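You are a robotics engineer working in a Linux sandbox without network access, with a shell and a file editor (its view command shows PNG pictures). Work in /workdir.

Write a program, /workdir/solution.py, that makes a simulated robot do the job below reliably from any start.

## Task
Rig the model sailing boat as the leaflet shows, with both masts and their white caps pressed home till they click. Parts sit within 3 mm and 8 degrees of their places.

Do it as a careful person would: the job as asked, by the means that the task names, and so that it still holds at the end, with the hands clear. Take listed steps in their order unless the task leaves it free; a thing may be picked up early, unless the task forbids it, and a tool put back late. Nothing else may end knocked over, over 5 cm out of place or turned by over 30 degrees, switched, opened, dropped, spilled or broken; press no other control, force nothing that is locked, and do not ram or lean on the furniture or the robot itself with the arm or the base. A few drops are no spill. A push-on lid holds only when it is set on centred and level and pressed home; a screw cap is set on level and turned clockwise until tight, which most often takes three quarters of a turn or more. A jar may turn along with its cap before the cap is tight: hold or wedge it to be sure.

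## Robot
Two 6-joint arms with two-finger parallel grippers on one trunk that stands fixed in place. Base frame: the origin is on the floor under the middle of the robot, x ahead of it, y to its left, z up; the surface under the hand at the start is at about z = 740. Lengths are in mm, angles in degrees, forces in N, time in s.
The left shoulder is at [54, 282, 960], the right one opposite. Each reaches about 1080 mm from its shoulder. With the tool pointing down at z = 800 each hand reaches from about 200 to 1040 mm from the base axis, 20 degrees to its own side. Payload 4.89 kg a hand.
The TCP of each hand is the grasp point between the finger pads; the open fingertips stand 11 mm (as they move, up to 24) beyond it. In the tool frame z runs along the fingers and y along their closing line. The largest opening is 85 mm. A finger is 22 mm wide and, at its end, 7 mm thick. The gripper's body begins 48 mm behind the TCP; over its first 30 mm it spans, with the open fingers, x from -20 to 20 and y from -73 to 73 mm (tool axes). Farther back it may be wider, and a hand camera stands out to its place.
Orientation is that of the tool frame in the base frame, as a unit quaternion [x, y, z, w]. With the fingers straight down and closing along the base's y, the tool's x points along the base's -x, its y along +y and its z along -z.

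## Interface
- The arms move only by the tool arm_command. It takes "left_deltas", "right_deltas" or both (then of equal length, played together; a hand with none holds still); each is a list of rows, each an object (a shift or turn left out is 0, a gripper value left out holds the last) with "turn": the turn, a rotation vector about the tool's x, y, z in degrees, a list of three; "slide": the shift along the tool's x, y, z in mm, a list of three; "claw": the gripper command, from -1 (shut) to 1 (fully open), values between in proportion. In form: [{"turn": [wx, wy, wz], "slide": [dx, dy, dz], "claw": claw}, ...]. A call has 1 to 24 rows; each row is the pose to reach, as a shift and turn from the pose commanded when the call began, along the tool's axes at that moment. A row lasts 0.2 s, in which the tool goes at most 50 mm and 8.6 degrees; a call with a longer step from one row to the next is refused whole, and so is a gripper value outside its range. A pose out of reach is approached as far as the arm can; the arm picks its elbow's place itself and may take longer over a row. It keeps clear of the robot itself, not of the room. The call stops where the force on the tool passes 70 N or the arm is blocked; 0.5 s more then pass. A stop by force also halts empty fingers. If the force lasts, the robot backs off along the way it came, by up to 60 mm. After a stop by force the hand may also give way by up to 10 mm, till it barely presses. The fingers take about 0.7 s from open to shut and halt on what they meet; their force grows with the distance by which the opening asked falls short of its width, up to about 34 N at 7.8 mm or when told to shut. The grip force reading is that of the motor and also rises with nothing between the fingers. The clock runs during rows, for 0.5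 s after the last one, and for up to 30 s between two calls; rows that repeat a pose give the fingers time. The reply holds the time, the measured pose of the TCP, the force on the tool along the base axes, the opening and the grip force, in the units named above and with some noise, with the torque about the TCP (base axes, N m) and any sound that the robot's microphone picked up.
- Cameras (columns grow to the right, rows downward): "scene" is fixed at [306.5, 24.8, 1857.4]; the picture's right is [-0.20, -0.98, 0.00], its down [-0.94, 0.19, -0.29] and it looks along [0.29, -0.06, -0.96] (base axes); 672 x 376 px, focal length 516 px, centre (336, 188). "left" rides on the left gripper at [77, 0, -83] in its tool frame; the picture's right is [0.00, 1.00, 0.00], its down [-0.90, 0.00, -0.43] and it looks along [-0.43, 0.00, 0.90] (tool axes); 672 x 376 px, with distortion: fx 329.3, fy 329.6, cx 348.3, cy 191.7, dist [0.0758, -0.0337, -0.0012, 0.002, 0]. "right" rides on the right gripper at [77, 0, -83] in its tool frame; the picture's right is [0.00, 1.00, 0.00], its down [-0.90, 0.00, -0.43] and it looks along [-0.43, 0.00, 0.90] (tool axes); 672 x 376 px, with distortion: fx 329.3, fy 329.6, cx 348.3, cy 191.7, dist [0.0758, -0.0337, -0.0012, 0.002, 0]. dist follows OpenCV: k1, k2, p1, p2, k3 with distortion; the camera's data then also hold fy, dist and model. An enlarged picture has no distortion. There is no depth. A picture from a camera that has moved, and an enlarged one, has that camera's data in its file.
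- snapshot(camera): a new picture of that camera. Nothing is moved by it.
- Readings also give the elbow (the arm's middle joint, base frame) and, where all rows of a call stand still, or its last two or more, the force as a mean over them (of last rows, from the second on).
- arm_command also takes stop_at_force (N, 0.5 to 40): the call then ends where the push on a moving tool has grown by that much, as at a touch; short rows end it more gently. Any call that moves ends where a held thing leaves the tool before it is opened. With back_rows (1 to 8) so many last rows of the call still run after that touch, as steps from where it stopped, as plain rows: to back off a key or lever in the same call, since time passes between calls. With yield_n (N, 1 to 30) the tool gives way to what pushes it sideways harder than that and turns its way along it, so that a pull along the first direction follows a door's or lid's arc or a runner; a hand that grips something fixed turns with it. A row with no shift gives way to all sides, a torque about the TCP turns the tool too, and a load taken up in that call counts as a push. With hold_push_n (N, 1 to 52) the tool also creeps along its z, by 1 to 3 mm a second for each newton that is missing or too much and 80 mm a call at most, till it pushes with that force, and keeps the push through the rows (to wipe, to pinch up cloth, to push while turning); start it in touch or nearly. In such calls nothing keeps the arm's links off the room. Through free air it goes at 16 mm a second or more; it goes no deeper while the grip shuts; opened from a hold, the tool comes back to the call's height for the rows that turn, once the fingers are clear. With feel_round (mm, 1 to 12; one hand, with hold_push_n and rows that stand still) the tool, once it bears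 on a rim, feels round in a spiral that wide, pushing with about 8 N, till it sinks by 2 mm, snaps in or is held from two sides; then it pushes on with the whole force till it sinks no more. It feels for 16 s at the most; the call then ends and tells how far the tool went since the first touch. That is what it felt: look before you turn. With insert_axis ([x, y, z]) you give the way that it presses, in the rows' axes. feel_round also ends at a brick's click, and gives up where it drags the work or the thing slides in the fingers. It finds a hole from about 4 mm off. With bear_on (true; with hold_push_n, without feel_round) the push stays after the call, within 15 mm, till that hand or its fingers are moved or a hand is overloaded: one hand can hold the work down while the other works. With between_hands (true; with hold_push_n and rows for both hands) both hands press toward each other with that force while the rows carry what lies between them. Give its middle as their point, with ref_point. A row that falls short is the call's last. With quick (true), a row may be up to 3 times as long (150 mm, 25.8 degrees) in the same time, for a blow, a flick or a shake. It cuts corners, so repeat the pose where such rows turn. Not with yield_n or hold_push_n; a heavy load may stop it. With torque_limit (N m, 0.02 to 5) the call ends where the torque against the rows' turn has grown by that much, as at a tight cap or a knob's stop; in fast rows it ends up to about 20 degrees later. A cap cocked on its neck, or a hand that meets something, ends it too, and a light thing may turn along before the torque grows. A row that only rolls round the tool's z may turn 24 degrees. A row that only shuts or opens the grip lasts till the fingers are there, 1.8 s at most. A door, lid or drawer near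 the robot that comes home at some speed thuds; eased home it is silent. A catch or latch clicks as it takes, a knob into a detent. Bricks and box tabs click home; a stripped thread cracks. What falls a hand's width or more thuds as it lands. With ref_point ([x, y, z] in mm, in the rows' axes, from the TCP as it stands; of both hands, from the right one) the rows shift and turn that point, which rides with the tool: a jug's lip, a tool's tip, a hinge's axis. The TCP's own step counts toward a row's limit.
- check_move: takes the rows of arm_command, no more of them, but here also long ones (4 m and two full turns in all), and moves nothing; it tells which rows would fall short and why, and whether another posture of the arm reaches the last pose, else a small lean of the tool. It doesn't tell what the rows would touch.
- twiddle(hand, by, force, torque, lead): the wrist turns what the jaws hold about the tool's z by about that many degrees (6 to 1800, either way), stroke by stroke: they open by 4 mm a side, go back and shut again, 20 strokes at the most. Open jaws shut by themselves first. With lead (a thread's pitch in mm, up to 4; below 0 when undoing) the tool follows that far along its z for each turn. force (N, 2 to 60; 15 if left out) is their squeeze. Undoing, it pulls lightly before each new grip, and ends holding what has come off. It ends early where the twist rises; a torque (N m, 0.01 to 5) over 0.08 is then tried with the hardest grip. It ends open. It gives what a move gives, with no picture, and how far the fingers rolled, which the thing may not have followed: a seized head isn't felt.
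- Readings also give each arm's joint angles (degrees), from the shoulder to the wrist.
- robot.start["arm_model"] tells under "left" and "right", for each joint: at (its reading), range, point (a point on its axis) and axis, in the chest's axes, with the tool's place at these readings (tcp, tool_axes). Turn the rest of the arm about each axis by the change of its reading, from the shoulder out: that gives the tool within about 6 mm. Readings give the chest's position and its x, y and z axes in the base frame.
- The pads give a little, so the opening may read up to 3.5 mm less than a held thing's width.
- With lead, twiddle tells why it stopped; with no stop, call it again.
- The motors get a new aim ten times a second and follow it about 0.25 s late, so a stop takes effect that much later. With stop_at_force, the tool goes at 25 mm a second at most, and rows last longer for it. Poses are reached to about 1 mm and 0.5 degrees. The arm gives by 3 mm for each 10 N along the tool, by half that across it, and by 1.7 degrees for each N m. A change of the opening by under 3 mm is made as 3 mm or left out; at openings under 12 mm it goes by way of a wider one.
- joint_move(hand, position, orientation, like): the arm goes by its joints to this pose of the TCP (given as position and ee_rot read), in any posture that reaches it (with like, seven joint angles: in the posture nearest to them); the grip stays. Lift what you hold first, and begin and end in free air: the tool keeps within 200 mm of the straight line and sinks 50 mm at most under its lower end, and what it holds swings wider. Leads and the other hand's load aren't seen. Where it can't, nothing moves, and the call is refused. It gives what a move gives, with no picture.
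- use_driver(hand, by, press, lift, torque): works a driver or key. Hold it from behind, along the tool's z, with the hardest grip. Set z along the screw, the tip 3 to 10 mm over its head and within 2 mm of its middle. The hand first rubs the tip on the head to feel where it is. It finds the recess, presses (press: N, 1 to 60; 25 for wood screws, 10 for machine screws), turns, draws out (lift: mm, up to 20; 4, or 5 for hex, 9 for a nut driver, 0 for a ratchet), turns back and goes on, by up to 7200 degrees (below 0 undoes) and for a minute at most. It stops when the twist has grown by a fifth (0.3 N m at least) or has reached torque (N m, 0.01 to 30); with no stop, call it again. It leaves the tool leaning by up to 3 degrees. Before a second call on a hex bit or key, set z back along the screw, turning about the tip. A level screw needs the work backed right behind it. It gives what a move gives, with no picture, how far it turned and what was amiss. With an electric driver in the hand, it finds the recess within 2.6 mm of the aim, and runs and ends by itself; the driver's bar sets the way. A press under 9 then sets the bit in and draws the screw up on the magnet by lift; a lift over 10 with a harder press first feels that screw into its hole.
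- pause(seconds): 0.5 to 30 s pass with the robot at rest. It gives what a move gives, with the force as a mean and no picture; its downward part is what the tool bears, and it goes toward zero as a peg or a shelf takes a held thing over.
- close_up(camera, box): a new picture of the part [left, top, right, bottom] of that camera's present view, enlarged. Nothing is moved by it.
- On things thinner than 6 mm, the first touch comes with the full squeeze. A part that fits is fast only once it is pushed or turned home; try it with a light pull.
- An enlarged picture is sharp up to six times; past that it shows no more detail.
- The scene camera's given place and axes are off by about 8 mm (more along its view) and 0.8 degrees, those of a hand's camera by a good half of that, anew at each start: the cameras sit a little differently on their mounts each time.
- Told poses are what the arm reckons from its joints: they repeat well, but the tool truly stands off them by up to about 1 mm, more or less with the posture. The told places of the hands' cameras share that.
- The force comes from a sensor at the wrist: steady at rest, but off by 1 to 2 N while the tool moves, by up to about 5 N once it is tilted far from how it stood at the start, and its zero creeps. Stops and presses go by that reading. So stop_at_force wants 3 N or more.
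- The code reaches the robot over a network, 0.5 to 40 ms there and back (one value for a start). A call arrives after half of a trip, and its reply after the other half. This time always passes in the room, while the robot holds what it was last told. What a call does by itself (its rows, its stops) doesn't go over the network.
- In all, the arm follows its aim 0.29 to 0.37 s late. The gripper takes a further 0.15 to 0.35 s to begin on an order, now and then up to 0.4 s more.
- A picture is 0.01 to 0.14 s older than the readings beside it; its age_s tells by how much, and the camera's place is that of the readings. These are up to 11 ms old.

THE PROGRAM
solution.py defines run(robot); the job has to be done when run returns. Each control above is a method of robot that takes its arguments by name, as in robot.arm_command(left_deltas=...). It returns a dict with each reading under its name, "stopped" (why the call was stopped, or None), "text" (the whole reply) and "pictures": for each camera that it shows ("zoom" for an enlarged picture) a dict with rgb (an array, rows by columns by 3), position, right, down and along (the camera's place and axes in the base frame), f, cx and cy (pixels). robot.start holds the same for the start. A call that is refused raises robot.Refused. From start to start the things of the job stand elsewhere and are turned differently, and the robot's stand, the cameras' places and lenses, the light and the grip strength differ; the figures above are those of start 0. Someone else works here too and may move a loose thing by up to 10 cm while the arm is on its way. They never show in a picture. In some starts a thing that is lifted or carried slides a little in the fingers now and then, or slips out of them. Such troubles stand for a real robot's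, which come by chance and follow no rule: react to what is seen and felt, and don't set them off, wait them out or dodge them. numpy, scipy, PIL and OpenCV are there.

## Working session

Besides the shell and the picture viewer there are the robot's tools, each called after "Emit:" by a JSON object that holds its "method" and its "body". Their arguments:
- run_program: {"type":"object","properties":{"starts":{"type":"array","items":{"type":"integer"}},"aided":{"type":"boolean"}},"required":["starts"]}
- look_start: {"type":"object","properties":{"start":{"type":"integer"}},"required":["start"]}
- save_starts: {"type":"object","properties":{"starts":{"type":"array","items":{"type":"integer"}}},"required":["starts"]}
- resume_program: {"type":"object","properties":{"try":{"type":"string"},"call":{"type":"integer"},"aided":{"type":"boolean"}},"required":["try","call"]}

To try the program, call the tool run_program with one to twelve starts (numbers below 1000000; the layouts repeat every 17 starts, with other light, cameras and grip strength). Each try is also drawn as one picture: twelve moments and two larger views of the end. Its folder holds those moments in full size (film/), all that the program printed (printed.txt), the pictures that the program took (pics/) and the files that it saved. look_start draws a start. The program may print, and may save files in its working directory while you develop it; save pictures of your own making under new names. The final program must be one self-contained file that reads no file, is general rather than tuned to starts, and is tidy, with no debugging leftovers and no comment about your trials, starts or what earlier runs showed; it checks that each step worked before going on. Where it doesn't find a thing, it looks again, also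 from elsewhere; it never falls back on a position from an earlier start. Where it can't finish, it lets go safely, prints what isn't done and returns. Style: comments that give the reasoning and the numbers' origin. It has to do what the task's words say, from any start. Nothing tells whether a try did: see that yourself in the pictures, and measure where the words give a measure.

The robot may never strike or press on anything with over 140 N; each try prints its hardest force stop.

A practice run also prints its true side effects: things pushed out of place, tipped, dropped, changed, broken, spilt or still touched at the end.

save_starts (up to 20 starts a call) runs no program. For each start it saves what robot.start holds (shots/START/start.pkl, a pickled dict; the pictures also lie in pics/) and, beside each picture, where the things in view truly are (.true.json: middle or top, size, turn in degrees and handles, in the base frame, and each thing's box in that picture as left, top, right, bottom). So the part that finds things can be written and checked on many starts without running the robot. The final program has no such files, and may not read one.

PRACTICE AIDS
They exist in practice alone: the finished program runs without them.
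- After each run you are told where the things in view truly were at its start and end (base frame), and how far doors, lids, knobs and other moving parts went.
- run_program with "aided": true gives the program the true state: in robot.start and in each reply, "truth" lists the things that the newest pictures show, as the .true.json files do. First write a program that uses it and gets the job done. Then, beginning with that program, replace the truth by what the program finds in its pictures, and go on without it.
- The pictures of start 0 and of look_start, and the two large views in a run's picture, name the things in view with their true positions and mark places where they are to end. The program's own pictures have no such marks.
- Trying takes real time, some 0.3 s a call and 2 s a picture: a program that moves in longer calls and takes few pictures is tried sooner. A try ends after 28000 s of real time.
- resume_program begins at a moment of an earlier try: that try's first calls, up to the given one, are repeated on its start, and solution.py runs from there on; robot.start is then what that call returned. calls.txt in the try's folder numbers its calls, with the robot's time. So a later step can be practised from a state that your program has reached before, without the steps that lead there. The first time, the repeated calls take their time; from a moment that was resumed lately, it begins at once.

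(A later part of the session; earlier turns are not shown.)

```bash
cd /workdir && cat src/g_planning.py src/h_handling.py
```

```text
# ---------------------------------------------------------------------------- planning
# Costs are in one made-up unit, in which leaning the hand by 14 degrees costs 1.

SLACK, LOOSE = 5.0, 3.5     # room at each pad when closing in on a part, and when letting it go
BACK = 60.0                 # how far off the hand waits before it closes in
RISE = 25.0                 # how far over its entry a part arrives and leaves
REGRASP = 40.0              # cost of putting a part down, or handing it over, to grip it anew

Hold = collections.namedtuple("Hold", "arm grip landing")
# With a stage, the first hold only takes the part there: onto the table or, with a second hold, to the other hand.
Plan = collections.namedtuple("Plan", "cost first stage second")


def backed(tools, distance):
    return tools @ pose(-np.multiply.outer(distance, Z))


def raised(T, height):
    return shifted(T, np.multiply.outer(height, Z))


def strain(arm, tools, rise, lean=14.0):
    """What a tool pose costs in lean and reach; infinite if it or the ways to it are out of reach."""
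    stretch, roll, joints = arm.posture(tools)
    cost = (angle(tools[..., :3, 2], -Z) / lean) ** 2 + np.maximum(stretch - 740, 0) / 8 + np.maximum(abs(roll) - 120, 0) / 10
    ok = (arm.reaches(tools, 3) & arm.reaches(backed(tools, BACK)) & arm.reaches(raised(tools, rise))
          & (joints[..., 2].min(-1) > TABLE + LINK + 5))
    return np.where(ok, cost, np.inf)


def cramp(gap):
    """What a tight clearance costs; the models are good to a millimetre, and close moves stop at a touch."""
    return np.inf if gap < -0.8 else max(4 - gap, 0) ** 2 + 60 * max(0.6 - gap, 0)


def ranked(costs, extra, tries=20000):
    """Finite costs with their indices, least first, once extra(*index), which is slow to get, is added."""
    waiting = []
    for flat in np.argsort(costs, axis=None)[:tries]:
        index = np.unravel_index(flat, costs.shape)
        while waiting and waiting[0][0] <= costs[index] + 1:
            yield heapq.heappop(waiting)
        if np.isinf(costs[index]):
            break
        total = costs[index] + extra(*index)
        if np.isfinite(total):
            heapq.heappush(waiting, (total, index))
    yield from sorted(waiting)


def fits_hand(part, grip):
    """Can the open fingers slide onto the part, and does it touch only the pads once they are shut?"""
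    skin = apply(inverse(grip.tool), part.model.skin)
    way_in = (skin + np.array([0, 12, 30])[:, None, None] * Z).reshape(-1, 3)
    return (gripper_model(round(grip.width)).solids[2:].gap(skin, 3) > 1
            and gripper_model(round(grip.width + 2 * SLACK)).solids.gap(way_in, 3) > 1)


@functools.cache
def extremes(opening):
    """Corners of the pads, the cable plug and the camera: where the gripper first meets a table."""
    return gripper_model(opening).solids[[0, 1, -3, -2]].corners().reshape(-1, 3)


def hands_apart(giver, taker):
    """Least gap between two hands on one part, also while either of them comes or goes."""
    solids = gripper_model(round(giver.width + 2 * SLACK)).solids
    skin = gripper_model(round(taker.width + 2 * SLACK)).skin[::2]
    return min(solids.gap(apply(inverse(backed(giver.tool, a)) @ backed(taker.tool, b), skin), 40)
               for a, b in ((0, 0), (0, 40), (40, 0)))


def room(scene, arm, tool, opening, points, rise):
    """What the clearance costs at a tool pose and on the ways to it, along the fingers and from above."""
    tools = np.vstack([backed(tool, (0, 12, 35, BACK)), raised(tool, (rise / 3, rise))])
    return cramp(scene.clearance(arm, tools, opening, points[norm(points - tool[:3, 3]) < 650], enough=-0.8))


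class Planner:
    """Chooses the arm and the grip for one part, and a change of grip where one will not do.

    Options are indexed by arm (a, b), grip (g, h), landing (t) and stage (s).
    """

    def __init__(self, scene, part):
        self.scene, self.part, self.arms = scene, part, scene.arms
        self.points, self.solids, self.rise = scene.skin(part), scene.solids(part), part.entry + RISE
        self.grips = part.grips + ([part.grip._replace(tool=inverse(part.offset))] if part.held else [])
        self.tools, self.landings = np.array([grip.tool for grip in self.grips]), part.seat() @ part.landings
        for name in ("grip_cost", "pick_cost", "place_cost"):
            setattr(self, name, functools.cache(getattr(self, name)))
        # The risks that go with a grip count half at the pick and half at the seat.
        risks = np.array([grip.cost + 12 * part.failures[tuple(grip.point)] for grip in self.grips]) / 2
        self.outlines = np.array([extremes(round(grip.width)) for grip in self.grips])
        self.picks = np.array([strain(arm, part.pose @ self.tools, self.rise) + risks for arm in self.arms])
        self.picks[:, apply(part.pose @ self.tools, self.outlines)[..., 2].min(1) < TABLE - 1] = np.inf
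        self.places = np.array([strain(arm, self.landings @ self.tools[:, None], self.rise, 10 if part.clicks else 14) + risks[:, None]
                                for arm in self.arms])
        if len(part.twins) <= 4:        # best by the first landing, and the same way round as it lay in the kit
            t = np.arange(len(part.landings))
            self.places += 8 * (t >= len(part.twins)) + 15 * (t % len(part.twins) > 0)
        if part.held:
            self.picks[:] = np.inf
            self.picks[self.arms.index(part.carrier), -1] = 0

    def grip_cost(self, g):
        return 0.0 if g == len(self.part.grips) or fits_hand(self.part, self.grips[g]) else np.inf

    def room(self, a, g, T, play=SLACK):
        return self.grip_cost(g) or room(self.scene, self.arms[a], T @ self.tools[g], self.grips[g].width + 2 * play, self.points, self.rise)

    def pick_cost(self, a, g):
        return 0.0 if self.part.held else self.room(a, g, self.part.pose)

    def place_cost(self, a, g, t):
        cost = self.room(a, g, self.landings[t], LOOSE)
        return cost + (np.isfinite(cost) and self.blindness(g, raised(self.landings[t], self.part.entry + 9)))

    def blindness(self, g, T):
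        """What it costs that the hand's camera sees little of the part at T or of its seat, or sees them side on."""
        part, tool = self.part, T @ self.tools[g]
        eye, joint = (tool @ CAMERA)[:3, 3], apply(T, part.mating)
        solids = gripper_model(round(self.grips[g].width)).solids[:-2].at(tool) + part.model.solids.at(T) + self.solids
        cost = max(angle(eye - joint.mean(0), Z) - 50, 0) * 2
        for model, at in ((part.model, T), (part.base.model, part.base.pose)):
            points = outline(model.edges, at, eye)[0]
            points = points[norm(points[:, None] - joint).min(1) < 45]
            q = apply(inverse(tool @ CAMERA), points)
            seen = (abs(q[:, :2]) < q[:, 2:] * (0.95, 0.52)).all(1)
            cost += 250 * max(0.2 - np.sum(~solids.hide(points[seen], eye)) / len(points), 0)
        return cost

    def hold(self, a, g, t=None):
        return Hold(self.arms[a], self.grips[g], None if t is None else self.part.landings[t])

    def assorted(self, costs, extra):
        """The best option, with its cost, for each arm, point of the part, slant to its axis and side for the camera."""
        kinds = np.column_stack([[grip.point for grip in self.grips], np.round(angle(self.tools[:, :3, 2], Z) / 15),
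                                 self.tools[:, 2, 0] > 0.01])
        found = []
        for a, kind in itertools.product(range(2), np.unique(kinds, axis=0)):
            members = np.flatnonzero((kinds == kind).all(1))
            best = ranked(costs[a, members], lambda i, *t: extra(a, members[i], *t), 50)
            found += [(cost, (a, members[i], *t)) for cost, (i, *t) in itertools.islice(best, 1)]
        return sorted(found)

    def on_the_table(self, avoid=NOWHERE, anyhow=False, count=1500):
        """Random poses in which the part rests steadily on a free stretch of the table.

        anyhow: in any attitude instead, and as low there as the hand that holds it can come.
        """
        model, yaws = self.part.model, RANDOM.uniform(0, 360, count)
        if anyhow:
            R = tool_axes(RANDOM.normal(size=(count, 3)) * (35, 35, 0), yaws) @ self.part.offset[:3, :3]
            heights = np.hstack([R[:, 2] @ model.skin.T, R[:, 2] @ apply(self.tools[-1], self.outlines[-1]).T - 4])
        else:
            R = turn(yaws[:, None] * Z) @ turn(swing(RANDOM.choice(model.ups, count), Z)) @ RANDOM.choice(self.part.twins[:, :3, :3], count)
            heights = R[:, 2] @ model.skin.T
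        stages = pose(RANDOM.uniform((330, -520, TABLE), (850, 520, TABLE), (count, 3)) - heights.min(1)[:, None] * Z, R)
        skins = apply(stages, model.skin[::len(model.skin) // 40])
        free = cKDTree(np.vstack([self.points, avoid])[:, :2]).query(skins[..., :2])[0].min(1) > 40
        steady = np.ptp(heights, axis=1) < 2 * np.ptp(model.skin, axis=0).min()
        return stages[free & (steady | anyhow) & self.scene.on_table(skins.reshape(-1, 3), 60).reshape(count, -1).all(1)]

    def in_the_air(self, count=1500):
        """Random poses in front of the robot, above the masts."""
        places = RANDOM.uniform((450, -150, TABLE + 330), (680, 150, TABLE + 430), (count, 3))
        return pose(places, Rotation.random(count, RANDOM).as_matrix()) @ pose(-self.part.model.middle)

    def strains(self, options, stages, lean=14.0):
        """Cost of each option at each stage, as far as it is quick to get."""
        costs = np.zeros((len(options), len(stages)))
        for row, (cost, (a, g, *_)) in zip(costs, options):
            tools = stages @ self.tools[g]
            above = apply(tools, self.outlines[g])[..., 2].min(1) > TABLE
            row[:] = np.where(above, cost + strain(self.arms[a], tools, self.rise, lean), np.inf)
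        return costs

    def direct(self):
        def extra(a, g, t):
            return self.pick_cost(a, g) + (np.isfinite(self.pick_cost(a, g)) and self.place_cost(a, g, t))

        for cost, index in ranked(self.picks[..., None] + self.places, extra, 6000):
            return Plan(cost + 30 * self.part.held * self.part.setbacks, self.hold(*index), None, None)

    def by_the_table(self, gives, takes):
        stages = self.on_the_table()
        costs = self.strains(gives, stages) + self.strains(takes, stages).min(0) + REGRASP
        for cost, (i, s) in ranked(costs, lambda i, s: self.room(*gives[i][1], stages[s]), 3000):
            return Plan(cost, self.hold(*gives[i][1]), stages[s], None)

    def by_the_other_hand(self, gives, takes):
        stages = self.in_the_air()
        costs = self.strains(gives, stages, 28)[:, None] + self.strains(takes, stages, 28) + REGRASP
        for i, j in np.ndindex(costs.shape[:2]):
            (a, g), (b, h, _) = gives[i][1], takes[j][1]
            costs[i, j] += np.inf if a == b else cramp(hands_apart(self.grips[g], self.grips[h]) / 4 - 2)

        def extra(i, j, s):
            (a, g), (b, h, _) = gives[i][1], takes[j][1]
            ends = [(self.arms[a], stages[s] @ self.tools[g]), (self.arms[b], stages[s] @ self.tools[h])]
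            return sum(cramp(self.scene.clearance(arm, backed(tool, (0, BACK)), 40, np.vstack([self.points, other.skin(at, 40, bare=True)])) - 26)
                       for (arm, tool), (other, at) in (ends, ends[::-1]))

        for cost, (i, j, s) in ranked(costs, extra, 600):
            return Plan(cost, self.hold(*gives[i][1]), stages[s], self.hold(*takes[j][1]))

    def aside(self, avoid=NOWHERE):
        """Just put the part down somewhere free, where it is easier to get at."""
        gives = self.assorted(self.picks, self.pick_cost)
        for anyhow in (False, self.part.held):
            stages = self.on_the_table(avoid, anyhow)
            unsteady = angle(stages[:, :3, 2], Z) / 10 + (apply(stages, [self.part.model.middle])[:, 0, 2] - TABLE) / 3
            for cost, (i, s) in ranked(self.strains(gives, stages) + unsteady, lambda i, s: self.room(*gives[i][1], stages[s]), 3000):
                return Plan(cost, self.hold(*gives[i][1]), stages[s], None)
        raise Trouble(f"no way was found to grip the {self.part.name}")

    def best(self):
        plans = [self.direct()]
        if not plans[0] or plans[0].cost > REGRASP + 10:
            good = np.where(self.places < self.places.min() + 14, self.places, np.inf)
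            gives = self.assorted(self.picks, self.pick_cost)
            takes = self.assorted(good, self.place_cost) or self.assorted(self.places, self.place_cost)
            if not takes:
                raise Trouble(f"the {self.part.name}'s place is out of reach or blocked")
            plans.append(self.by_the_table(gives, takes[:40]))
            if self.part.model.radius > SMALL:
                plans.append(self.by_the_other_hand(gives[:40], takes[:40]))
        plan = min(filter(None, plans), key=lambda plan: plan.cost, default=None)
        # Two changes of grip beat a very poor plan, unless the part has been moved about before.
        return plan if plan and (plan.cost < 2 * REGRASP + 20 or self.part.moves > 1) else self.aside()


# ---------------------------------------------------------------------------- picking and placing

SNAP = 56.0                             # push fits take up to 45 N; the robot stops by itself at 70
GIVE = np.array([0.15, 0.15, 0.3])      # mm per N along the tool's axes, from the task
PLAY = 2.6                              # a part this near its landing is down


class Handler(Lookout):
    """The moves that take one part to its seat."""

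    def measure_held(self, part, views):
        """Find how a part sits in the fingers: it can slide and swing in the plane of the pads, and roll if round."""
        arm, solids = part.carrier, self.solids(part)
        rods = part.model.solids[part.model.solids.rounds & (abs(2 * part.model.solids.halves[:, 0] - part.grip.width) < 1)]
        y = arm.tool[:3, 1]
        z = unit(np.cross((part.pose @ rods.frames[0])[:3, 2], y)) if len(rods.frames) else arm.tool[:3, 2]
        about = pose(apply(part.pose, [part.grip.point])[0], np.column_stack([np.cross(y, z), y, z]))
        trust = (1.5, 0.7, 1.5, 2 if len(rods.frames) else 0.6, 3, 0.6) if views[0].arm is arm else (2.5, 2, 2.5, 2, 4, 2)
        fit = polish(part.model, part.pose, views, solids, trust, about, arm.tool @ part.gripped)
        if fit.support < 0.75 and fit.seen > 10:
            slides = RANDOM.normal(size=(3000, 6)) * (7, 0, 7, 3, 14, 1) * RANDOM.random((3000, 1))
            seeds = about @ pose(slides[:, :3], turn(slides[:, 3:])) @ inverse(about) @ part.pose
            for T in search(part.model, seeds, masks_for(views), 2.5, 12):
                slid = refine(part.model, T, views, solids, trust, about)
                if slid.support > max(fit.support + 0.07, SURE) and slid.seen > fit.seen / 2 and self.plausible(part, slid.pose, solids):
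                    fit = slid
        if fit.support > SURE - 0.15:
            part.put(fit.pose, arm)
        if fit.support > SURE and (len(views) > 1 or norm(fit.pose[:3, 3] - (arm.tool @ part.gripped)[:3, 3]) > 4):
            part.gripped = part.offset
        return fit.support > SURE - 0.15 or fit.seen < 30

    def check_grip(self, part):
        if part.carrier.opening < part.grip.width - 4.5:
            raise Trouble(f"the {part.name} slipped out of the fingers")

    def recheck(self, part, view):
        """A last picture before the fingers close in: someone may have moved the part."""
        fit = polish(part.model, part.pose, [view], self.solids(part), (1.2, 1.2, 1, 1, 1, 3))
        best = max([fit] + self.candidates(part, [view], [part.pose]), key=lambda fit: fit.support)
        if fit.support < best.support - 0.07:
            fit = best
        # One picture tells depth poorly, so the fit is slid along the line of sight to the known height.
        middle = apply(fit.pose, [part.model.middle])[0]
        ray = middle - view.eye
        T = shifted(fit.pose, ray * (part.middle[2] - middle[2]) / min(ray[2], -0.5 * norm(ray)))
        if fit.support < SURE - 0.05 or cKDTree(apply(part.pose, part.model.skin)).query(apply(T, part.model.marks))[0].max() > 5:
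            raise Trouble(f"the {part.name} is not where it was")
        part.put(T, part.carrier)

    def grasp(self, part, hold):
        """Close the fingers on a part that lies somewhere or is in the other hand."""
        arm, grip, before = hold.arm, hold.grip, part.pose
        self.give_way(arm)
        self.travel(arm, backed(before @ grip.tool, BACK), grip.width + 2 * SLACK)
        view = self.shoot(arm, apply(before, part.model.marks))
        if not part.held:
            self.recheck(part, view)
        elif not self.measure_held(part, [view]):
            raise Trouble(f"the {part.name} is not in the hand as it was")
        # The new fit may be another of the part's symmetries; the hand keeps to the way it faces.
        poses = part.pose @ part.twins
        part.put(poses[norm(turn_of(poses[:, :3, :3] @ before[:3, :3].T)).argmin()], part.carrier)
        tool = part.pose @ grip.tool
        part.failures[tuple(grip.point)] += 1           # until the grip has proved itself
        arm.move(backed(tool, 30), step=15)
        arm.glide(tool, step=2.5, stop_at_force=6)
        if norm(arm.tool[:3, 3] - tool[:3, 3]) > 2.2:
            raise Trouble(f"the fingers met something on their way to the {part.name}")
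        arm.set_fingers(0)
        if not grip.width - 4 < arm.opening < grip.width + 2.5:
            arm.set_fingers(max(grip.width, arm.opening) + 2 * SLACK)
            raise Trouble(f"the fingers missed the {part.name}")
        part.failures[tuple(grip.point)] -= 1
        aside = apply(inverse(arm.tool) @ part.pose, [grip.point])[0, 1]        # shutting has centred it
        part.put(shifted(part.pose, -aside * arm.tool[:3, 1]), arm)
        part.grip, part.gripped, part.setbacks = grip, part.offset, 0
        part.done = part.clicked = False

    def lift(self, part):
        arm = part.carrier
        if arm.glide(raised(arm.tool, part.entry + RISE), step=4, stop_at_force=15)["stopped"]:
            self.check_grip(part)
            raise Trouble(f"the {part.name} is caught on something")
        self.check_grip(part)

    def let_go(self, part, onto=None):
        arm = part.carrier
        arm.set_fingers(part.grip.width + 2 * LOOSE)
        part.put(part.pose, onto)
        part.doubtful = True
        arm.move(backed(arm.tool, BACK), step=12)

    def hand_over(self, part, stage, hold):
        giver, width = part.carrier, part.grip.width
        self.give_way(giver)
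        self.travel(giver, stage @ inverse(part.offset))
        self.check_grip(part)
        self.measure_held(part, [self.shoot(giver, apply(part.pose, part.model.marks))])
        self.grasp(part, hold)
        giver.set_fingers(width + 2 * SLACK)
        giver.move(backed(giver.tool, BACK), step=12)
        hold.arm.read(self.robot.pause(seconds=0.5))
        self.give_way(hold.arm)

    def put_down(self, part, stage):
        """Lower a held part onto the table until it touches."""
        arm = part.carrier
        self.travel(arm, raised(stage, 30) @ inverse(part.offset))
        self.check_grip(part)
        self.measure_held(part, [self.shoot(arm, apply(part.pose, part.model.marks))])
        tool = stage @ inverse(part.offset)
        arm.glide(raised(tool, 8), step=4, stop_at_force=6)
        arm.glide(raised(tool, -3), step=1, stop_at_force=4)
        self.let_go(part)
        part.moves += 1

    def line_up(self, part, landing, watchers):
        """Measure the held part and its seat in the same pictures, so that the cameras' own errors cancel."""
        self.check_grip(part)
        seat = part.seat() @ landing
        near = part.model.marks[norm(part.model.marks[:, None] - part.mating).min(1) < 70]
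        views = [self.shoot(arm, np.vstack([apply(part.pose, near), apply(seat, part.mating)]), 24) for arm in watchers]
        # Only the thing that is to carry the part has to be in plain sight.
        if not self.agree(views, part.bases(), seat[:3, 3])[-1]:
            raise Trouble(f"the {part.base.name} is not where it was")
        if not self.measure_held(part, views):
            raise Trouble(f"the {part.name} is not in the hand as it was")

    def post_watcher(self, part, landing):
        """The hand's own camera can't tell depth, so the free arm watches from the side, if it can get there."""
        arm, tool = part.carrier, part.seat() @ landing @ inverse(part.offset)
        joint = apply(raised(part.pose, np.array([0, -4, -9])), part.mating).reshape(-1, 3)
        lower = RANDOM.permutation(part.model.skin[norm(part.model.skin[:, None] - part.mating).min(1) < 20])[:30]
        points = np.vstack([joint] * 4 + [apply(part.pose, lower)])
        swept = np.vstack([arm.skin(T, arm.opening + 2 * LOOSE) for T in (tool, backed(tool, BACK))])
        with contextlib.suppress(Trouble):
            return [arm, self.take_post(points, [part], [unit((arm.tool @ CAMERA)[:3, 3] - joint.mean(0))], 24, 50, swept)]
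        return [arm]

    def insert(self, part, landing):
        """Lower a held part into its seat, lining it up anew where it stops short; returns the arms that watch."""
        arm = part.carrier

        def tool_at(height):
            return raised(part.seat() @ landing, height) @ inverse(part.offset)

        def heights():
            return (apply(part.pose, part.mating) - apply(part.seat() @ landing, part.mating))[:, 2]

        self.travel(arm, tool_at(part.entry + RISE))
        self.line_up(part, landing, [arm])
        arm.glide(tool_at(part.entry + 12), step=3, stop_at_force=6)
        watchers, rim = self.post_watcher(part, landing), part.entry
        for attempt in range(4):
            # The joints stick by half a millimetre when they reverse, so each correction goes with a step down.
            self.line_up(part, landing, watchers)
            arm.glide(tool_at(rim + 4), step=2, stop_at_force=6)
            self.line_up(part, landing, watchers)
            arm.glide(tool_at(rim + 1), tool_at(-3), stop_at_force=5)
            # Feeling round drags the light hull along unless the part only stands on a rim.
            if attempt and heights().min() > part.entry - 2:
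                arm.send([arm.tool] * 2, hold_push_n=9, feel_round=3, insert_axis=(-arm.tool[2, :3]).tolist())
            self.line_up(part, landing, watchers)
            if heights().max() < PLAY or arm.clicked:
                return watchers
            rim = min(heights().max(), part.entry)
            arm.glide(raised(arm.tool, 3), tool_at(rim + 9), step=2, stop_at_force=8)
        raise Trouble(f"the {part.name} does not go into its place")

    def bear_down(self, arm, most, travel):
        """Push straight down with growing force, up to a click or the given travel, and ease off again."""
        def push_with(force):
            # The arm is a spring: aim it so that it pushes as asked, and sideways forces die away.
            R, lacking = arm.tool[:3, :3], force * Z - (arm.force - arm.unloaded)
            return arm.send([shifted(arm.tool, -R @ (GIVE * (lacking @ R)))] * 2)

        lowest = arm.tool[2, 3] - travel
        for force in np.append(steps(8, most, 8), most):
            if arm.clicked or push_with(force)["stopped"] or arm.tool[2, 3] < lowest:
                break
        for _ in range(5):
            if norm(arm.force - arm.unloaded) > 4:
                push_with(1)

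    def place(self, part, landing):
        arm = part.carrier
        self.give_way(arm)
        arm.clicked = False
        watchers = self.insert(part, landing)
        if part.clicks:
            self.bear_down(arm, SNAP, 3)    # past that the grip is sliding, as it does from about 22 N
            part.clicked = arm.clicked
        self.let_go(part, part.base)
        return watchers

    def push_home(self, part):
        """Press on the crown of a part that has started into its seat, with the shut fingertips."""
        crown, home = apply(part.pose, [part.crown])[0], apply(part.seat(), [part.crown])[0]
        slant, bearing, yaw = patch(range(0, 41, 5), range(0, 360, 30), range(0, 360, 30)).T
        leans = (turn(bearing[:, None] * Z) @ Y) * slant[:, None]
        tools = pose(np.append(crown[:2], home[2]), tool_axes(leans, yaw)) @ pose(-fingertip(0) * Z)
        points, rise = self.skin(part), crown[2] - home[2] + RISE
        for _, (a, i) in ranked(np.array([strain(arm, tools, rise, 8) for arm in self.arms]),
                                lambda a, i: room(self, self.arms[a], tools[i], 0, points, rise), 1500):
            arm, tool = self.arms[a], tools[i]
            break
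        else:
            raise Trouble(f"the {part.name} cannot be pressed")
        self.give_way(arm)
        self.travel(arm, raised(tool, rise), 0)
        arm.set_fingers(0)
        arm.clicked = False
        if arm.glide(raised(tool, -3), stop_at_force=4)["stopped"]:
            self.bear_down(arm, SNAP if part.clicks else 8, rise - RISE + 3)
        part.clicked |= part.clicks and arm.clicked
        arm.move(raised(arm.tool, 12), backed(raised(arm.tool, 12), BACK - 12), step=12)
        return [arm]
```

```bash
cd /workdir && cat src/i_job.py; cat dev/lib.py dev/sub.py dev/log.py dev/b.sh dev/rs.sh dev/lg.sh dev/v.py; ls dev; ls runs | tail -20
```

```text
# ---------------------------------------------------------------------------- the job

TRIES = 10          # steps for each part: one is the rule, a change of grip or a push home takes another


class Job(Handler):
    """Works through the leaflet, checks each step and mends what went wrong."""

    def find_hull(self):
        """Look where the hull was and round there; failing that, all over the table."""
        last = self.hull.pose
        for attempt in range(2):
            views = self.survey() if attempt else self.look_round(last[:3, 3])
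            span = np.array([-150, 150]) * (1 + attempt)
            starts = [last, self.find_standing(self.hull, views, last[0, 3] + span, last[1, 3] + span).pose]
            fits = []
            for T in starts:
                self.hull.put(T)        # with all that sits on it
                fits.append(refine(self.hull.model, T, views, self.solids(self.hull), (3, 3, 1, 0.2, 0.2, 1)))
            self.hull.put(last)
            fit = max(fits, key=lambda fit: fit.support)
            if fit.support > SURE - 0.15:
                self.hull.put(fit.pose)
                return
        raise Trouble("the hull was not found")

    def shortfall(self, hull):
        """By how much the arms fall short of working upright at the slot and the mastheads of a hull there."""
        board = self.parts[0]
        slot = board.goal @ board.landings[0] @ pose((49, 0, 35), DOWN)
        tools = hull @ np.array([backed(slot, BACK), pose((STATION["green"], 0, 310), DOWN), pose((STATION["orange"], 0, 200), DOWN)])
        stretch = np.min([arm.posture(tools)[0] for arm in self.arms], 0)
        return np.maximum(stretch - (REACH - 12), 0) @ (6, 1, 1)

    def draw_hull_near(self):
        """A hull at the edge of the arms' reach is slid nearer, with what stands in its way put aside first."""
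        hull, small = self.hull, [part for part in self.parts if part.model.radius < SMALL]
        plan = np.unique(np.round(hull.model.skin[:, :2] / 5) * 5, axis=0)       # its outline from above
        fixed, loose = cKDTree(self.skin(hull, *small)[:, :2]), cKDTree([part.middle[:2] for part in small])

        def swept(shift):
            return (apply(hull.pose, np.insert(plan, 2, 0, axis=1)) + steps(0 * Z, shift, 15)[:, None]).reshape(-1, 3)

        def in_the_way(shift):
            return [small[i] for i in set().union(*loose.query_ball_point(swept(shift)[:, :2], 38))]

        def gap(shift):
            return fixed.query(swept(shift)[:, :2], distance_upper_bound=20)[0].min()

        def extra(i):
            return np.inf if gap(shifts[i]) < least_gap else 10 * len(in_the_way(shifts[i]))

        shifts, least_gap = patch(range(-150, 21, 5), range(-200, 201, 10), [0]), min(12, gap(0 * Z) - 1)
        costs = np.array([self.shortfall(shifted(hull.pose, shift)) + norm(shift) / 8 for shift in shifts])
        cost, (i,) = next(ranked(costs, extra), (np.inf, [0]))
        if cost > self.shortfall(hull.pose) - 25:
            return
        for part in in_the_way(shifts[i]):
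            self.carry_out(part, Planner(self, part).aside(swept(shifts[i])))
            self.find(part)
        self.drag_hull(shifts[i])

    def drag_hull(self, shift):
        """Slide the hull over the table by its gunwale, held near the middle; it takes some 6 N."""
        walls = [(x, side * half_beam(x), GUNWALE - 6) for x in (-82, -50, -18, 14, 47, 88) for side in (1, -1)]
        grips = list(grips_at(walls, (Y, -Y), 8, (6,)))
        tools, points = self.hull.pose @ np.array([grip.tool for grip in grips]), self.skin()
        levers = abs(np.cross(apply(self.hull.pose, [grip.point for grip in grips]) - self.hull.middle, unit(shift))[:, 2])
        costs = np.array([strain(arm, tools, RISE) + strain(arm, shifted(tools, shift), RISE) + levers / 2 for arm in self.arms])
        for _, (a, g) in ranked(costs, lambda a, g: room(self, self.arms[a], tools[g], 22, points, RISE)):
            arm = self.arms[a]
            self.give_way(arm)
            self.travel(arm, backed(tools[g], BACK), 22)
            wall = apply(self.hull.pose, [grips[g].point])
            if not self.agree([self.shoot(arm, wall, 70)], [self.hull], wall[0])[0]:
                raise Trouble("the hull is not where it was")
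            if arm.glide(self.hull.pose @ grips[g].tool, step=3, stop_at_force=6)["stopped"]:
                raise Trouble("the fingers met something on their way to the gunwale")
            arm.set_fingers(0)
            start = arm.tool[:3, 3]
            arm.glide(shifted(arm.tool, shift), step=4, stop_at_force=25)
            self.hull.put(shifted(self.hull.pose, (arm.tool[:3, 3] - start) * (1, 1, 0)))
            arm.set_fingers(22)
            arm.move(backed(arm.tool, BACK), step=12)
            return self.find_hull()
        raise Trouble("the hull is out of reach")

    def carry_out(self, part, plan):
        """Follow a plan; if the part went to its seat, returns the arms that look at it."""
        if not part.held:
            self.grasp(part, plan.first)
            self.lift(part)
        if plan.second:
            self.hand_over(part, plan.stage, plan.second)
        elif plan.stage is not None:
            return self.put_down(part, plan.stage)
        return self.place(part, (plan.second or plan.first).landing)

    def inspect(self, part, views):
        """Note where a part is that should be seated; it gets a closer look unless the pictures show it so."""
        part.doubtful = True
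        if not self.agree(views, part.bases(), part.seat()[:3, 3])[0]:
            self.find_hull()
        else:
            fit = polish(part.model, part.pose if part.done else part.nearest_seat(), views, self.solids(part), (1.5, 1.5, 1.5, 3, 3, 3))
            if fit.support > SURE + 0.05 and fit.seen > 25:
                part.note(fit.pose)
        if part.doubtful or not part.sits():
            self.find(part)

    def get_clear(self):
        """After a trouble: note a part that has slipped away, and draw the hands back, an empty one first."""
        for arm in sorted(self.arms, key=lambda arm: self.load(arm) is not None):
            arm.read(self.robot.pause(seconds=0.5))
            part = self.load(arm)
            if part and arm.opening < part.grip.width - 4.5:
                part.put(shifted(part.pose, (TABLE + 10 - part.middle[2]) * Z))
                part = None
            if self.clearance(arm, arm.tool[None], arm.opening, self.obstacles(arm), part) < 20:
                arm.glide(raised(arm.tool, part.entry + RISE) if part else backed(arm.tool, BACK), step=4, stop_at_force=20)

    def recover(self, part):
        """Get the hands clear, and see again where the hull and what is to carry the part are."""
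        self.get_clear()
        if part.held:
            part.setbacks += 1
            part.failures[tuple(part.grip.point)] += 1
            self.travel(part.carrier, part.carrier.home)
        part.doubtful = not part.held
        self.find_hull()
        for base in part.bases()[1:]:
            if base.done and not self.is_fast(base):
                self.inspect(base, [self.look(apply(base.pose, base.model.marks), [base])])
                base.done = base.sits()

    def is_fast(self, part):
        """What has clicked stays, and a mast holds its thwart down."""
        return any(other.clicked and (other is part or other.base is part) for other in self.parts)

    def advance(self, part):
        """One step toward the part's seat, from whatever state it is in."""
        if part.doubtful and not part.held:
            self.find(part)
        if part is self.parts[0] and not part.held and not part.started():
            self.draw_hull_near()
        watchers = None
        if part.held or not (part.sits() or part.started()):
            watchers = self.carry_out(part, Planner(self, part).best())
        elif not part.sits() or part.clicked != part.clicks:
            watchers = self.push_home(part)
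        if watchers:
            self.inspect(part, [self.shoot(arm, apply(part.seat(), part.model.marks), 25) for arm in watchers])
        part.done = part.sits() and part.clicked == part.clicks

    def put_by(self, part):
        """Lay a held part on the table, to free the hand."""
        self.get_clear()
        if part.held:
            self.carry_out(part, Planner(self, part).aside())

    def audit(self):
        """See that the parts that only lie in place still do."""
        self.find_hull()
        for part in self.parts:
            if part.done and not self.is_fast(part):
                with contextlib.suppress(Trouble):
                    self.inspect(part, [self.look(apply(part.pose, part.model.marks), [part])])
                part.done = part.sits() and not part.doubtful

    def park(self):
        self.get_clear()
        for arm in self.arms:
            self.give_way(arm)

    def attempt(self, step, *args, times=3):
        """Carry out a step, telling of its troubles; False if it keeps failing."""
        for _ in range(times):
            try:
                step(*args)
                return True
            except (Trouble, self.robot.Refused) as trouble:
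                print(f"{step.__name__}: {trouble}")
        return False

    def next_part(self):
        """The first part in the leaflet that is still to do and can be done; the hands are freed of any other."""
        part = next((part for part in self.parts if not part.done and part.ready and part.tries < TRIES), None)
        for other in self.parts:
            if other.held and other is not part and not self.attempt(self.put_by, other):
                return None
        return part

    def work(self):
        if not self.attempt(self.take_stock):
            return
        for _ in range(3):
            while part := self.next_part():
                part.tries += 1
                if not self.attempt(self.advance, part, times=1):
                    self.attempt(self.recover, part, times=2)
            self.attempt(self.audit)
            if not self.next_part():
                break
        self.attempt(self.park)


def run(robot):
    job = Job(robot)
    job.work()
    left = [part.name for part in job.parts if not part.done]
    print("Not done: " + ", ".join(left) if left else "The boat is rigged.")
import glob,pickle,json,sys,time,os
for _f in sorted(glob.glob('/workdir/src/*.py')): exec(compile(open(_f).read(),_f,'exec'))
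np.set_printoptions(precision=2,suppress=True,linewidth=170)
STARTS=[17,18,19,20,21,22,24,25,27,28,29,31]
def raw(start):
    d=glob.glob(f'/workdir/runs/01[23]_start{start}')[0]
    V=pickle.load(open(d+'/views.pkl','rb'))
    for v,f in zip(V,sorted(glob.glob(d+'/pics/*zoom.png'))): v['rgb']=cv2.imread(f)[:,:,::-1].copy()
    return V
def truth(start):
    out={}
    for f in glob.glob(f'/workdir/shots/{start%17}/pics/*.true.json'):
        for t in json.load(open(f))['things']: out[(t['name'],tuple(t['centre']))]=t
    return list(out.values())
class FakeArm:
    def __init__(s,side): s.side=side; s.camera_error=np.eye(4); s.bias=np.zeros(3)
def views_of(start,cal=True):
    arms={s:FakeArm(s) for s in('left','right')}; out=[]
    for v in raw(start):
        a=arms[v['side']]; a.tool=v['tool']; a.opening=v['opening']; w=View(v,a); w.kind=v['kind']; out.append(w)
    if cal:
        c=pickle.load(open(f'/tmp/cal{start}.pkl','rb'))
        for s in arms: arms[s].camera_error=c[s]
    return arms,out
def overlay(view,items,others=None):
    im=view.rgb[:,:,::-1].copy()
    for m,T in items:
        e=m.edges[in_sight(m,T,view,others or Solids())]
        for u in view.project(outline(e,T,view.eye)[0])[0]: cv2.circle(im,tuple((u*16).astype(int)),14,(255,0,255),-1,cv2.LINE_AA,4)
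    return im
def show(ims,cols=2,scale=1,out='/tmp/m.png'):
    ims=list(ims)
    while len(ims)%cols: ims.append(ims[0]*0)
    cv2.imwrite(out,cv2.resize(np.vstack([np.hstack(ims[i:i+cols]) for i in range(0,len(ims),cols)]),None,fx=scale,fy=scale,interpolation=cv2.INTER_AREA))
def brief(T): return f'{T[:3,3].round(1)} yaw {np.degrees(np.arctan2(T[1,0],T[0,0])):.1f} tilt {angle(T[:3,2],Z):.1f}'
def logged(run):
    run=run.replace("s","_start")
    d=sorted(glob.glob(f'/workdir/runs/{run}*'),key=len)[0]; L=pickle.load(open(d+'/views.pkl','rb')); fs=sorted(glob.glob(d+'/pics/*zoom.png'),key=lambda f:int(os.path.basename(f).split('_')[0])); out=[]
    for l,f in zip(L,fs[len(fs)-len(L):] if len(fs)>len(L)+1 else fs):
        a=FakeArm(l['side']); a.tool=l['tool']; a.opening=l['opening']; last=[x for x in L if x['side']==l['side']][-1]; a.camera_error=last['err']; a.bias=last.get('bias',np.zeros(3))
        v=View(dict(rgb=cv2.imread(f)[:,:,::-1],f=l['f'],cx=l['centre'][0]+.5,cy=l['centre'][1]+.5,position=l['told'][:3,3],right=l['told'][:3,0],down=l['told'][:3,1],along=l['told'][:3,2]),a); v.things=l['things']; v.n=len(out); out.append(v)
    return out
def plain(v): return v.rgb[:,:,::-1].copy()

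def job_at(run, call):
    """Offline job from a checkpoint, arms at home."""
    g={}; 
    if 'restore' not in globals(): exec(open('/workdir/dev/log.py').read().replace("open('log.txt', 'w')","sys.stdout"),globals())
    path=f'/workdir/runs/{run.replace("s","_start")}/state_{call}.pkl'; S=pickle.load(open(path,'rb'))
    class R:
        start=S['start']
        def pause(s,**k): return S['start']
    j=restore(Job,R(),path)
    for a in j.arms: a.tool=a.home
    return j
def sub(p,*pairs):
    p='/workdir/src/'+p.removesuffix('.py')+'.py'; s=open(p).read()
    for a,b in zip(pairs[::2],pairs[1::2]):
        assert s.count(a)==1,(p,a,s.count(a)); s=s.replace(a,b)
    open(p,'w').write(s)
def cut(p,a,b,new):
    p='/workdir/src/'+p.removesuffix('.py')+'.py'; s=open(p).read(); i=s.index(a); j=len(s) if b is None else s.index(b,i); open(p,'w').write(s[:i]+new+s[j:])


# ---- development only: logging and checkpoints
import pickle, time, sys, os
np.set_printoptions(precision=2, suppress=True, linewidth=200)
def brief(T): return f'{T[:3,3].round(1)} yaw {np.degrees(np.arctan2(T[1,0],T[0,0])):.1f} tilt {angle(T[:3,2],Z):.1f}'
LOG = dict(views=[], n=0, t=0); LOGF = open('log.txt', 'w')
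def log(*a): print(*a, file=LOGF, flush=True)
class Spy:
    def __init__(s, r): s.r = r; s.start = r.start; s.Refused = r.Refused
    def __getattr__(s, k):
        def call(**kw):
            LOG['n'] += 1; r = getattr(s.r, k)(**kw); LOG['t'] = r.get('time_s', LOG['t'])
            opt = {a: b for a, b in kw.items() if not a.endswith('deltas')}
            snd = [l for l in r['text'].split('\n') if any(w in l.lower() for w in ('sound', 'heard', 'feel', 'felt', 'click', 'thud'))]
            if k == 'arm_command' and ('feel_round' in opt or r['stopped'] or snd or max(abs(np.r_[r['left_contact_force'], r['right_contact_force']])) > 6):
                sd = 'left' if 'left_deltas' in kw else 'right'
                log(f"   #{LOG['n']} {"feel" if "feel_round" in opt else ""} {r[sd+'_position']} F{r[sd+'_contact_force']} o{r[sd+'_opening']}", (r['stopped'] or '').split(': ', 1)[-1].replace('the force on the tool changed', 'F')[:60], *snd)
            return r
        return call
def spy(cls, name, after):
    old = getattr(cls, name)
    def new(self, *a, **k):
        t = time.process_time(); r = old(self, *a, **k); after(self, r, time.process_time() - t, *a, **k); return r
    new.__name__ = name; setattr(cls, name, new)
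def _zoom(self, v, dt, arm, box):
    v.n = len(LOG['views'])
    LOG['views'].append(dict(side=arm.side, told=v.told, f=v.f, centre=v.centre, tool=arm.tool, opening=arm.opening, err=arm.camera_error, bias=arm.bias, things={t.name: t.pose for t in self.known()}))
    pickle.dump(LOG['views'], open('views.pkl', 'wb'))
spy(Lookout, 'zoom', _zoom)
spy(Lookout, 'candidates', lambda s, f, dt, th, views, hints=(), anywhere=False: log(f'  cand {th.name} v{views[0].n}-{views[-1].n}', 'any' * anywhere, np.array([x.support for x in f[:3]]), brief(f[0].pose) if f else '', '%.1fs' % dt))
def gripinfo(g): return f'pt {g.point} w{g.width:.0f} c{g.cost:.0f}'
def _plan(s, p, dt, *a):
    part = s.part; h = p.second or p.first
    log(f' plan {part.name} cost {p.cost:.0f} {dt:.0f}s {p.first.arm.side} {gripinfo(p.first.grip)} tilt {angle((part.pose@p.first.grip.tool)[:3,2],-Z):.0f}', '' if p.stage is None else 'stage ' + brief(p.stage),
        '' if h.landing is None else f'{h.arm.side} {gripinfo(h.grip)} tilt {angle((part.seat()@h.landing@h.grip.tool)[:3,2],-Z):.0f}')
spy(Planner, 'best', _plan)
spy(Handler, 'grasp', lambda s, r, dt, part, hold: log(f' picked {part.name} #{LOG["n"]} o{hold.arm.opening}'))
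_refine = refine; FITS = []
def refine(*a, **k):
    f = _refine(*a, **k); FITS.append(f); return f
def miss(part, landing=None): return twist_of(inverse(part.nearest_seat() if landing is None else part.seat() @ landing) @ part.pose).round(1)
def inhand(part):
    c = pose(apply(inverse(part.grip.tool), [part.grip.point])[0]); return twist_of(inverse(c) @ part.offset @ part.grip.tool @ c).round(1)
def _held(s, r, dt, part, views):
    LOG['held'] = '/'.join(f'{_refine(part.model, part.pose, [v], s.solids(part), reach=(.4,)).support:.2f}' for v in views)
    for v in views: LOG['views'][v.n].update(things={t.name: t.pose for t in s.known()}, told=v.told)
    if views[0].arm is not part.carrier or not r: log(f'  held v{views[0].n} {r} {LOG["held"]} hand', inhand(part))
spy(Handler, 'measure_held', _held)
def _line(s, r, dt, part, landing, w):
    T = part.seat() @ landing; m = (apply(part.pose, part.mating) - apply(T, part.mating)).round(1)
    log(f'  line v{len(LOG["views"])-len(w)} #{LOG["n"]} {LOG["held"]} miss', *m, 'hand', inhand(part))
spy(Handler, 'line_up', _line)
def _insp(s, r, dt, part, views):
    for v in views: LOG['views'][v.n].update(things={t.name: t.pose for t in s.known()}, told=v.told)
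    pickle.dump(LOG['views'], open('views.pkl', 'wb'))
    log(f'  inspect {part.name} v{views[0].n}{"+" * (len(views) - 1)}', 'REFOUND' * (views[-1].n < len(LOG['views']) - 1), '/'.join(f'{_refine(part.model, part.pose, [v], s.solids(part), reach=(.4,)).support:.2f}' for v in views), miss(part), part.sits(), 'clicked' * part.clicked)
spy(Job, 'inspect', _insp)
def _send(s, r, dt, tools, claw=None, **o):
    e = norm(s.tool[:3, 3] - tools[-1][:3, 3])
    if e > 2 and not r['stopped'] and norm(s.force - s.unloaded) < 6 and not o.get('hold_push_n') and (e > 12 or len(tools) < 22): log(f'   short #{LOG["n"]} {s.side} {e:.1f}', s.tool[:3, 3], s.posture(s.tool)[0].round(), s.posture(s.tool)[2][3:].round().tolist())
spy(Arm, 'send', _send)
spy(Job, 'find_hull', lambda s, r, dt: log('  hull', brief(s.hull.pose)))
spy(Job, 'advance', lambda s, r, dt, part: save(s, f'{part.name} done={part.done}'))
spy(Job, 'recover', lambda s, r, dt, part: save(s, 'recovered'))
spy(Lookout, 'take_stock', lambda s, r, dt: save(s, f'stock bias {s.arms[0].bias}'))
_print = print
def print(*a, **k): _print(*a, **k); 'file' in k or log(f'!! #{LOG["n"]}', *a)
def save(j, tag):
    things = [j.hull, j.fixtures, j.easel, j.neighbour] + j.parts; owners = things + j.arms
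    pickle.dump(dict(start={k: v for k, v in j.robot.start.items() if k != 'truth'}, err=[a.camera_error for a in j.arms], bias=[a.bias for a in j.arms], n=LOG['n'],
        things=[(t.offset, None if t.carrier is None else owners.index(t.carrier), (getattr(t, 'done', 0), getattr(t, 'clicked', 0), getattr(t, 'doubtful', 0)), tuple(t.grip) if getattr(t, 'grip', None) else None) for t in things]), open(f'state_{LOG["n"]}.pkl', 'wb'))
    log(f'== {tag} call {LOG["n"]} t={LOG["t"]:.0f}')
def restore(cls, robot, path):
    d = pickle.load(open(path, 'rb')); now = robot.start; robot.start = d['start']; j = cls(robot); LOG['n'] = d['n']
    things = [j.hull, j.fixtures, j.easel, j.neighbour] + j.parts; owners = things + j.arms
    now = robot.pause(seconds=.5)
    for a, e, b in zip(j.arms, d['err'], d.get('bias', np.zeros((2, 3)))): a.camera_error = e; a.bias = b; a.read(now)
    for t, (o, c, done, g) in zip(things, d['things']): t.offset, t.carrier, (t.done, t.clicked, t.doubtful), t.grip = o, None if c is None else owners[c], (done + (False,))[:3], g and Grip(*g)
    for t in things: t.gripped = t.offset
    return j
#!/bin/sh
cd /workdir && cat src/*.py dev/log.py dev/${1:-run2}.py > solution.py && python3 dev/lint.py
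#!/bin/sh
# rs.sh RUN CALL : build a dev solution that resumes from a checkpoint
cat > /workdir/dev/run2.py <<EOF
def run(robot):
    j=restore(Job,Spy(robot),'/workdir/runs/$1/state_$2.pkl'); j.take_stock=lambda:0
    $3
    j.work(); print('left:',[p.name for p in j.parts if not p.done])
EOF
/workdir/dev/b.sh run2
#!/bin/sh
# lg.sh RUN : the notable lines of a log
grep -v "short #[0-9]* [a-z]* [23]\.\|cand \|line v\|F by as much\|picked \|done=True" /workdir/runs/$1/log.txt | grep -v "inspect.*\] True" | awk '!/ plan /|| $0 ~ /stage/' | cut -c1-${2:-170}
from lib import *
# usage: v.py run n1,n2,.. [names to overlay]
V=logged(sys.argv[1]); sc=None
names=sys.argv[3].split(',') if len(sys.argv)>3 and sys.argv[3] else []
class H: pass
h=Thing('hull',hull_model()); M={p.name:p.model for p in kit_for(h)} if names else {}; M['hull']=h.model
ims=[]
for n in map(int,sys.argv[2].split(',')):
    v=V[n]; im=overlay(v,[(M[k],v.things[k]) for k in names if k in v.things]); cv2.putText(im,str(n),(5,25),0,.8,(0,0,255),2); ims.append(im)
show(ims,2 if len(ims)<=6 else 3,float(sys.argv[4]) if len(sys.argv)>4 else (1 if len(ims)<=4 else .75))
b.sh
ba.py
base0.py
cal.pkl
e.py
e1.py
e2.py
e3.py
e4.py
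e5.py
e6.py
e7.py
e8.py
e9.py
eng0.py
hull.pkl
lg.sh
lib.py
lint.py
log.py
log_handling.txt
mast.pkl
mh.py
mm.py
mont.py
mp.py
old_handling.txt
ortho.py
q.py
rs.sh
run1.py
run2.py
run3.py
scene0.pkl
scene1.pkl
scene10.pkl
scene11.pkl
scene12.pkl
scene14.pkl
scene2.pkl
scene3.pkl
scene4.pkl
scene5.pkl
scene7.pkl
scene8.pkl
sub.py
survey0.py
survey1.py
survey2.py
t1.py
t10.py
t11.py
t12.py
t13.py
t14.py
t15.py
t16.py
t2.py
t3.py
t4.py
t5.py
t6.py
t7.py
t8.py
t9.py
top.py
v.py
019_start17
019_start19
020_start17
020_start19
021_start18
021_start20
021_start21
021_start22
021_start24
021_start25
022_start18
023_start18
024_start18
024_start20
024_start23
024_start24
024_start26
024_start27
024_start28
024_start29
```

```bash
cd /workdir && echo ==20; dev/lg.sh 024_start20 150 | head -50; echo ==18; dev/lg.sh 024_start18 150 | head -30
```

```text
==20
== stock bias [0.04 1.17 0.06] call 74 t=172
  hull [ 856.1 -129.   740.8] yaw -82.8 tilt 0.3
!! #90 advance: no way was found to grip the name board
  hull [ 855.8 -129.1  740.4] yaw -82.8 tilt 0.3
== recovered call 100 t=240
   #454  [863.0, -187.5, 1001.1] F[1.3, 1.5, 10.3] o12.0 
   #455  [862.8, -187.8, 1001.1] F[1.2, 1.8, 17.1] o12.0 
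   #456  [862.2, -187.8, 1000.2] F[-0.1, 3.8, 20.9] o12.0  heard: snap
   #457  [862.1, -187.6, 1000.2] F[2.7, 0.6, 12.0] o12.0 
   #458  [862.2, -187.5, 1000.2] F[1.9, -1.4, 6.7] o12.0 
 plan foresail cost 99 5s left pt [0.  0.  5.5] w15 c30 tilt 44 stage [ 666.5    4.9 1037.3] yaw -170.7 tilt 31.6 right pt [  0.    0.  122.5] w12 c0 
  held v191 True 0.79 hand [-0.8 -0.5  1.4  1.3  0.7 -1.2]
   #498  [877.1, -276.3, 969.3] F[-0.7, 0.1, 12.4] o12.0 
   #499  [877.4, -276.1, 969.3] F[0.6, 0.6, 16.9] o12.0 
   #500  [876.1, -277.0, 968.0] F[-4.0, -1.5, 24.5] o12.0  heard: snap
   #501  [876.1, -277.0, 968.0] F[-0.5, 0.1, 12.3] o12.0 
   #502  [876.1, -276.9, 968.0] F[0.0, 0.3, 7.1] o12.0 
   #557  [856.6, -184.1, 1022.5] F[-2.8, 1.4, 6.7] o17.6 
   #558  [856.4, -183.7, 1021.7] F[-1.2, 1.9, 8.1] o17.6  heard: snap
   #559  [856.4, -183.6, 1021.7] F[-0.9, 1.1, 6.8] o17.6 
!! #705 advance: the mainsail's cap was not found
!! #707 recover: no clear way for the right arm
!! #709 recover: no clear way for the right arm
!! #855 advance: the mainsail's cap was not found
  hull [ 855.8 -129.2  740.1] yaw -82.9 tilt 0.2
== recovered call 864 t=1578
!! #1005 advance: the mainsail's cap was not found
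  hull [ 856.6 -128.9  739.8] yaw -82.9 tilt 0.3
== recovered call 1013 t=1846
   #1024  [862.2, -199.0, 1059.0] F[-1.5, -0.3, -12.3] o18.0 
   #1025  [863.1, -195.0, 1058.9] F[-0.4, -2.3, -8.1] o18.4 
  held v465 False 0.06 hand [ 0.2 -0.  -0.6  0.3 -0.2  0.4]
!! #1026 advance: the mainsail's cap is not in the hand as it was
   #1029  [540.3, -437.8, 1117.7] F[0.0, 0.2, 0.5] o0.0 the held thing left the tool; the commanded pose is now the  heard: pop, thud
!! #1029 recover: the right arm was stopped on its way
!! #1071 recover: the hull was not found
   #1086  [714.8, -287.2, 855.4] F[-4.2, 0.8, 8.7] o64.8 
   #1087  [715.9, -287.4, 853.4] F[-9.0, 1.6, 9.4] o65.2 
   #1089  [687.8, -263.8, 853.5] F[6.2, -14.1, 5.8] o61.6 
   #1090  [684.9, -256.4, 855.0] F[5.6, -10.5, 8.7] o61.6 
   #1092  [687.8, -261.3, 850.3] F[-0.9, 0.4, 4.0] o61.2  heard: pop
   #1095  [682.6, -217.8, 855.1] F[4.1, -6.2, -3.0] o60.4 
   #1096  [682.2, -214.9, 856.1] F[6.3, -3.0, -5.5] o60.4 
   #1098  [671.9, -239.1, 861.4] F[7.1, 14.2, 6.1] o60.4 
   #1099  [673.7, -244.4, 859.4] F[12.0, 18.2, 16.1] o61.6 
   #1101  [656.2, -213.3, 850.7] F[8.5, -13.4, 6.6] o61.2 
   #1102  [656.6, -203.1, 851.6] F[7.9, -8.0, -0.1] o60.4 
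   #1104  [700.0, -277.2, 859.0] F[-2.0, 6.3, 3.7] o62.4 
   #1105  [701.1, -280.6, 857.8] F[-2.7, 12.3, 8.5] o64.0 
   #1107  [691.3, -251.1, 859.0] F[4.3, -13.2, 11.0] o63.6 
==18
== stock bias [ 0.39  0.93 -0.21] call 70 t=159
   #77  [726.0, 272.5, 900.0] F[0.5, 0.0, -0.4] o0.0 the held thing left the tool; the commanded pose is now the  heard: thud
!! #77 advance: the left arm was stopped on its way
  hull [902.8 -18.6 740.2] yaw 93.6 tilt 0.2
== recovered call 85 t=198
   short #137 left 4.1 [ 377.79  558.63 1146.89] 673.0 [[211.0, 579.0, 1389.0], [308.0, 488.0, 1389.0], [377.0, 560.0, 1389.0]]
  hull [820.7  37.4 740.1] yaw 97.7 tilt 0.2
!! #166 advance: the aft keg is not where it was
  hull [820.7  37.3 740.4] yaw 97.7 tilt 0.3
== recovered call 175 t=403
!! #184 advance: no way was found to grip the aft keg
  hull [820.8  37.1 740.4] yaw 97.7 tilt 0.2
== recovered call 193 t=470
!! #198 advance: no way was found to grip the aft keg
  hull [821.1  37.3 740.3] yaw 97.7 tilt 0.2
== recovered call 207 t=533
!! #212 advance: no way was found to grip the aft keg
  hull [820.6  37.4 740. ] yaw 97.7 tilt 0.4
== recovered call 221 t=593
!! #227 advance: no way was found to grip the aft keg
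  hull [821.   37.2 740.6] yaw 97.7 tilt 0.2
== recovered call 236 t=655
!! #241 advance: no way was found to grip the aft keg
  hull [820.8  37.2 740.4] yaw 97.7 tilt 0.4
== recovered call 250 t=711
!! #255 advance: no way was found to grip the aft keg
  hull [820.3  37.3 740.1] yaw 97.7 tilt 0.6
== recovered call 264 t=770
!! #269 advance: no way was found to grip the aft keg
  hull [820.4  37.2 740.3] yaw 97.7 tilt 0.6
```

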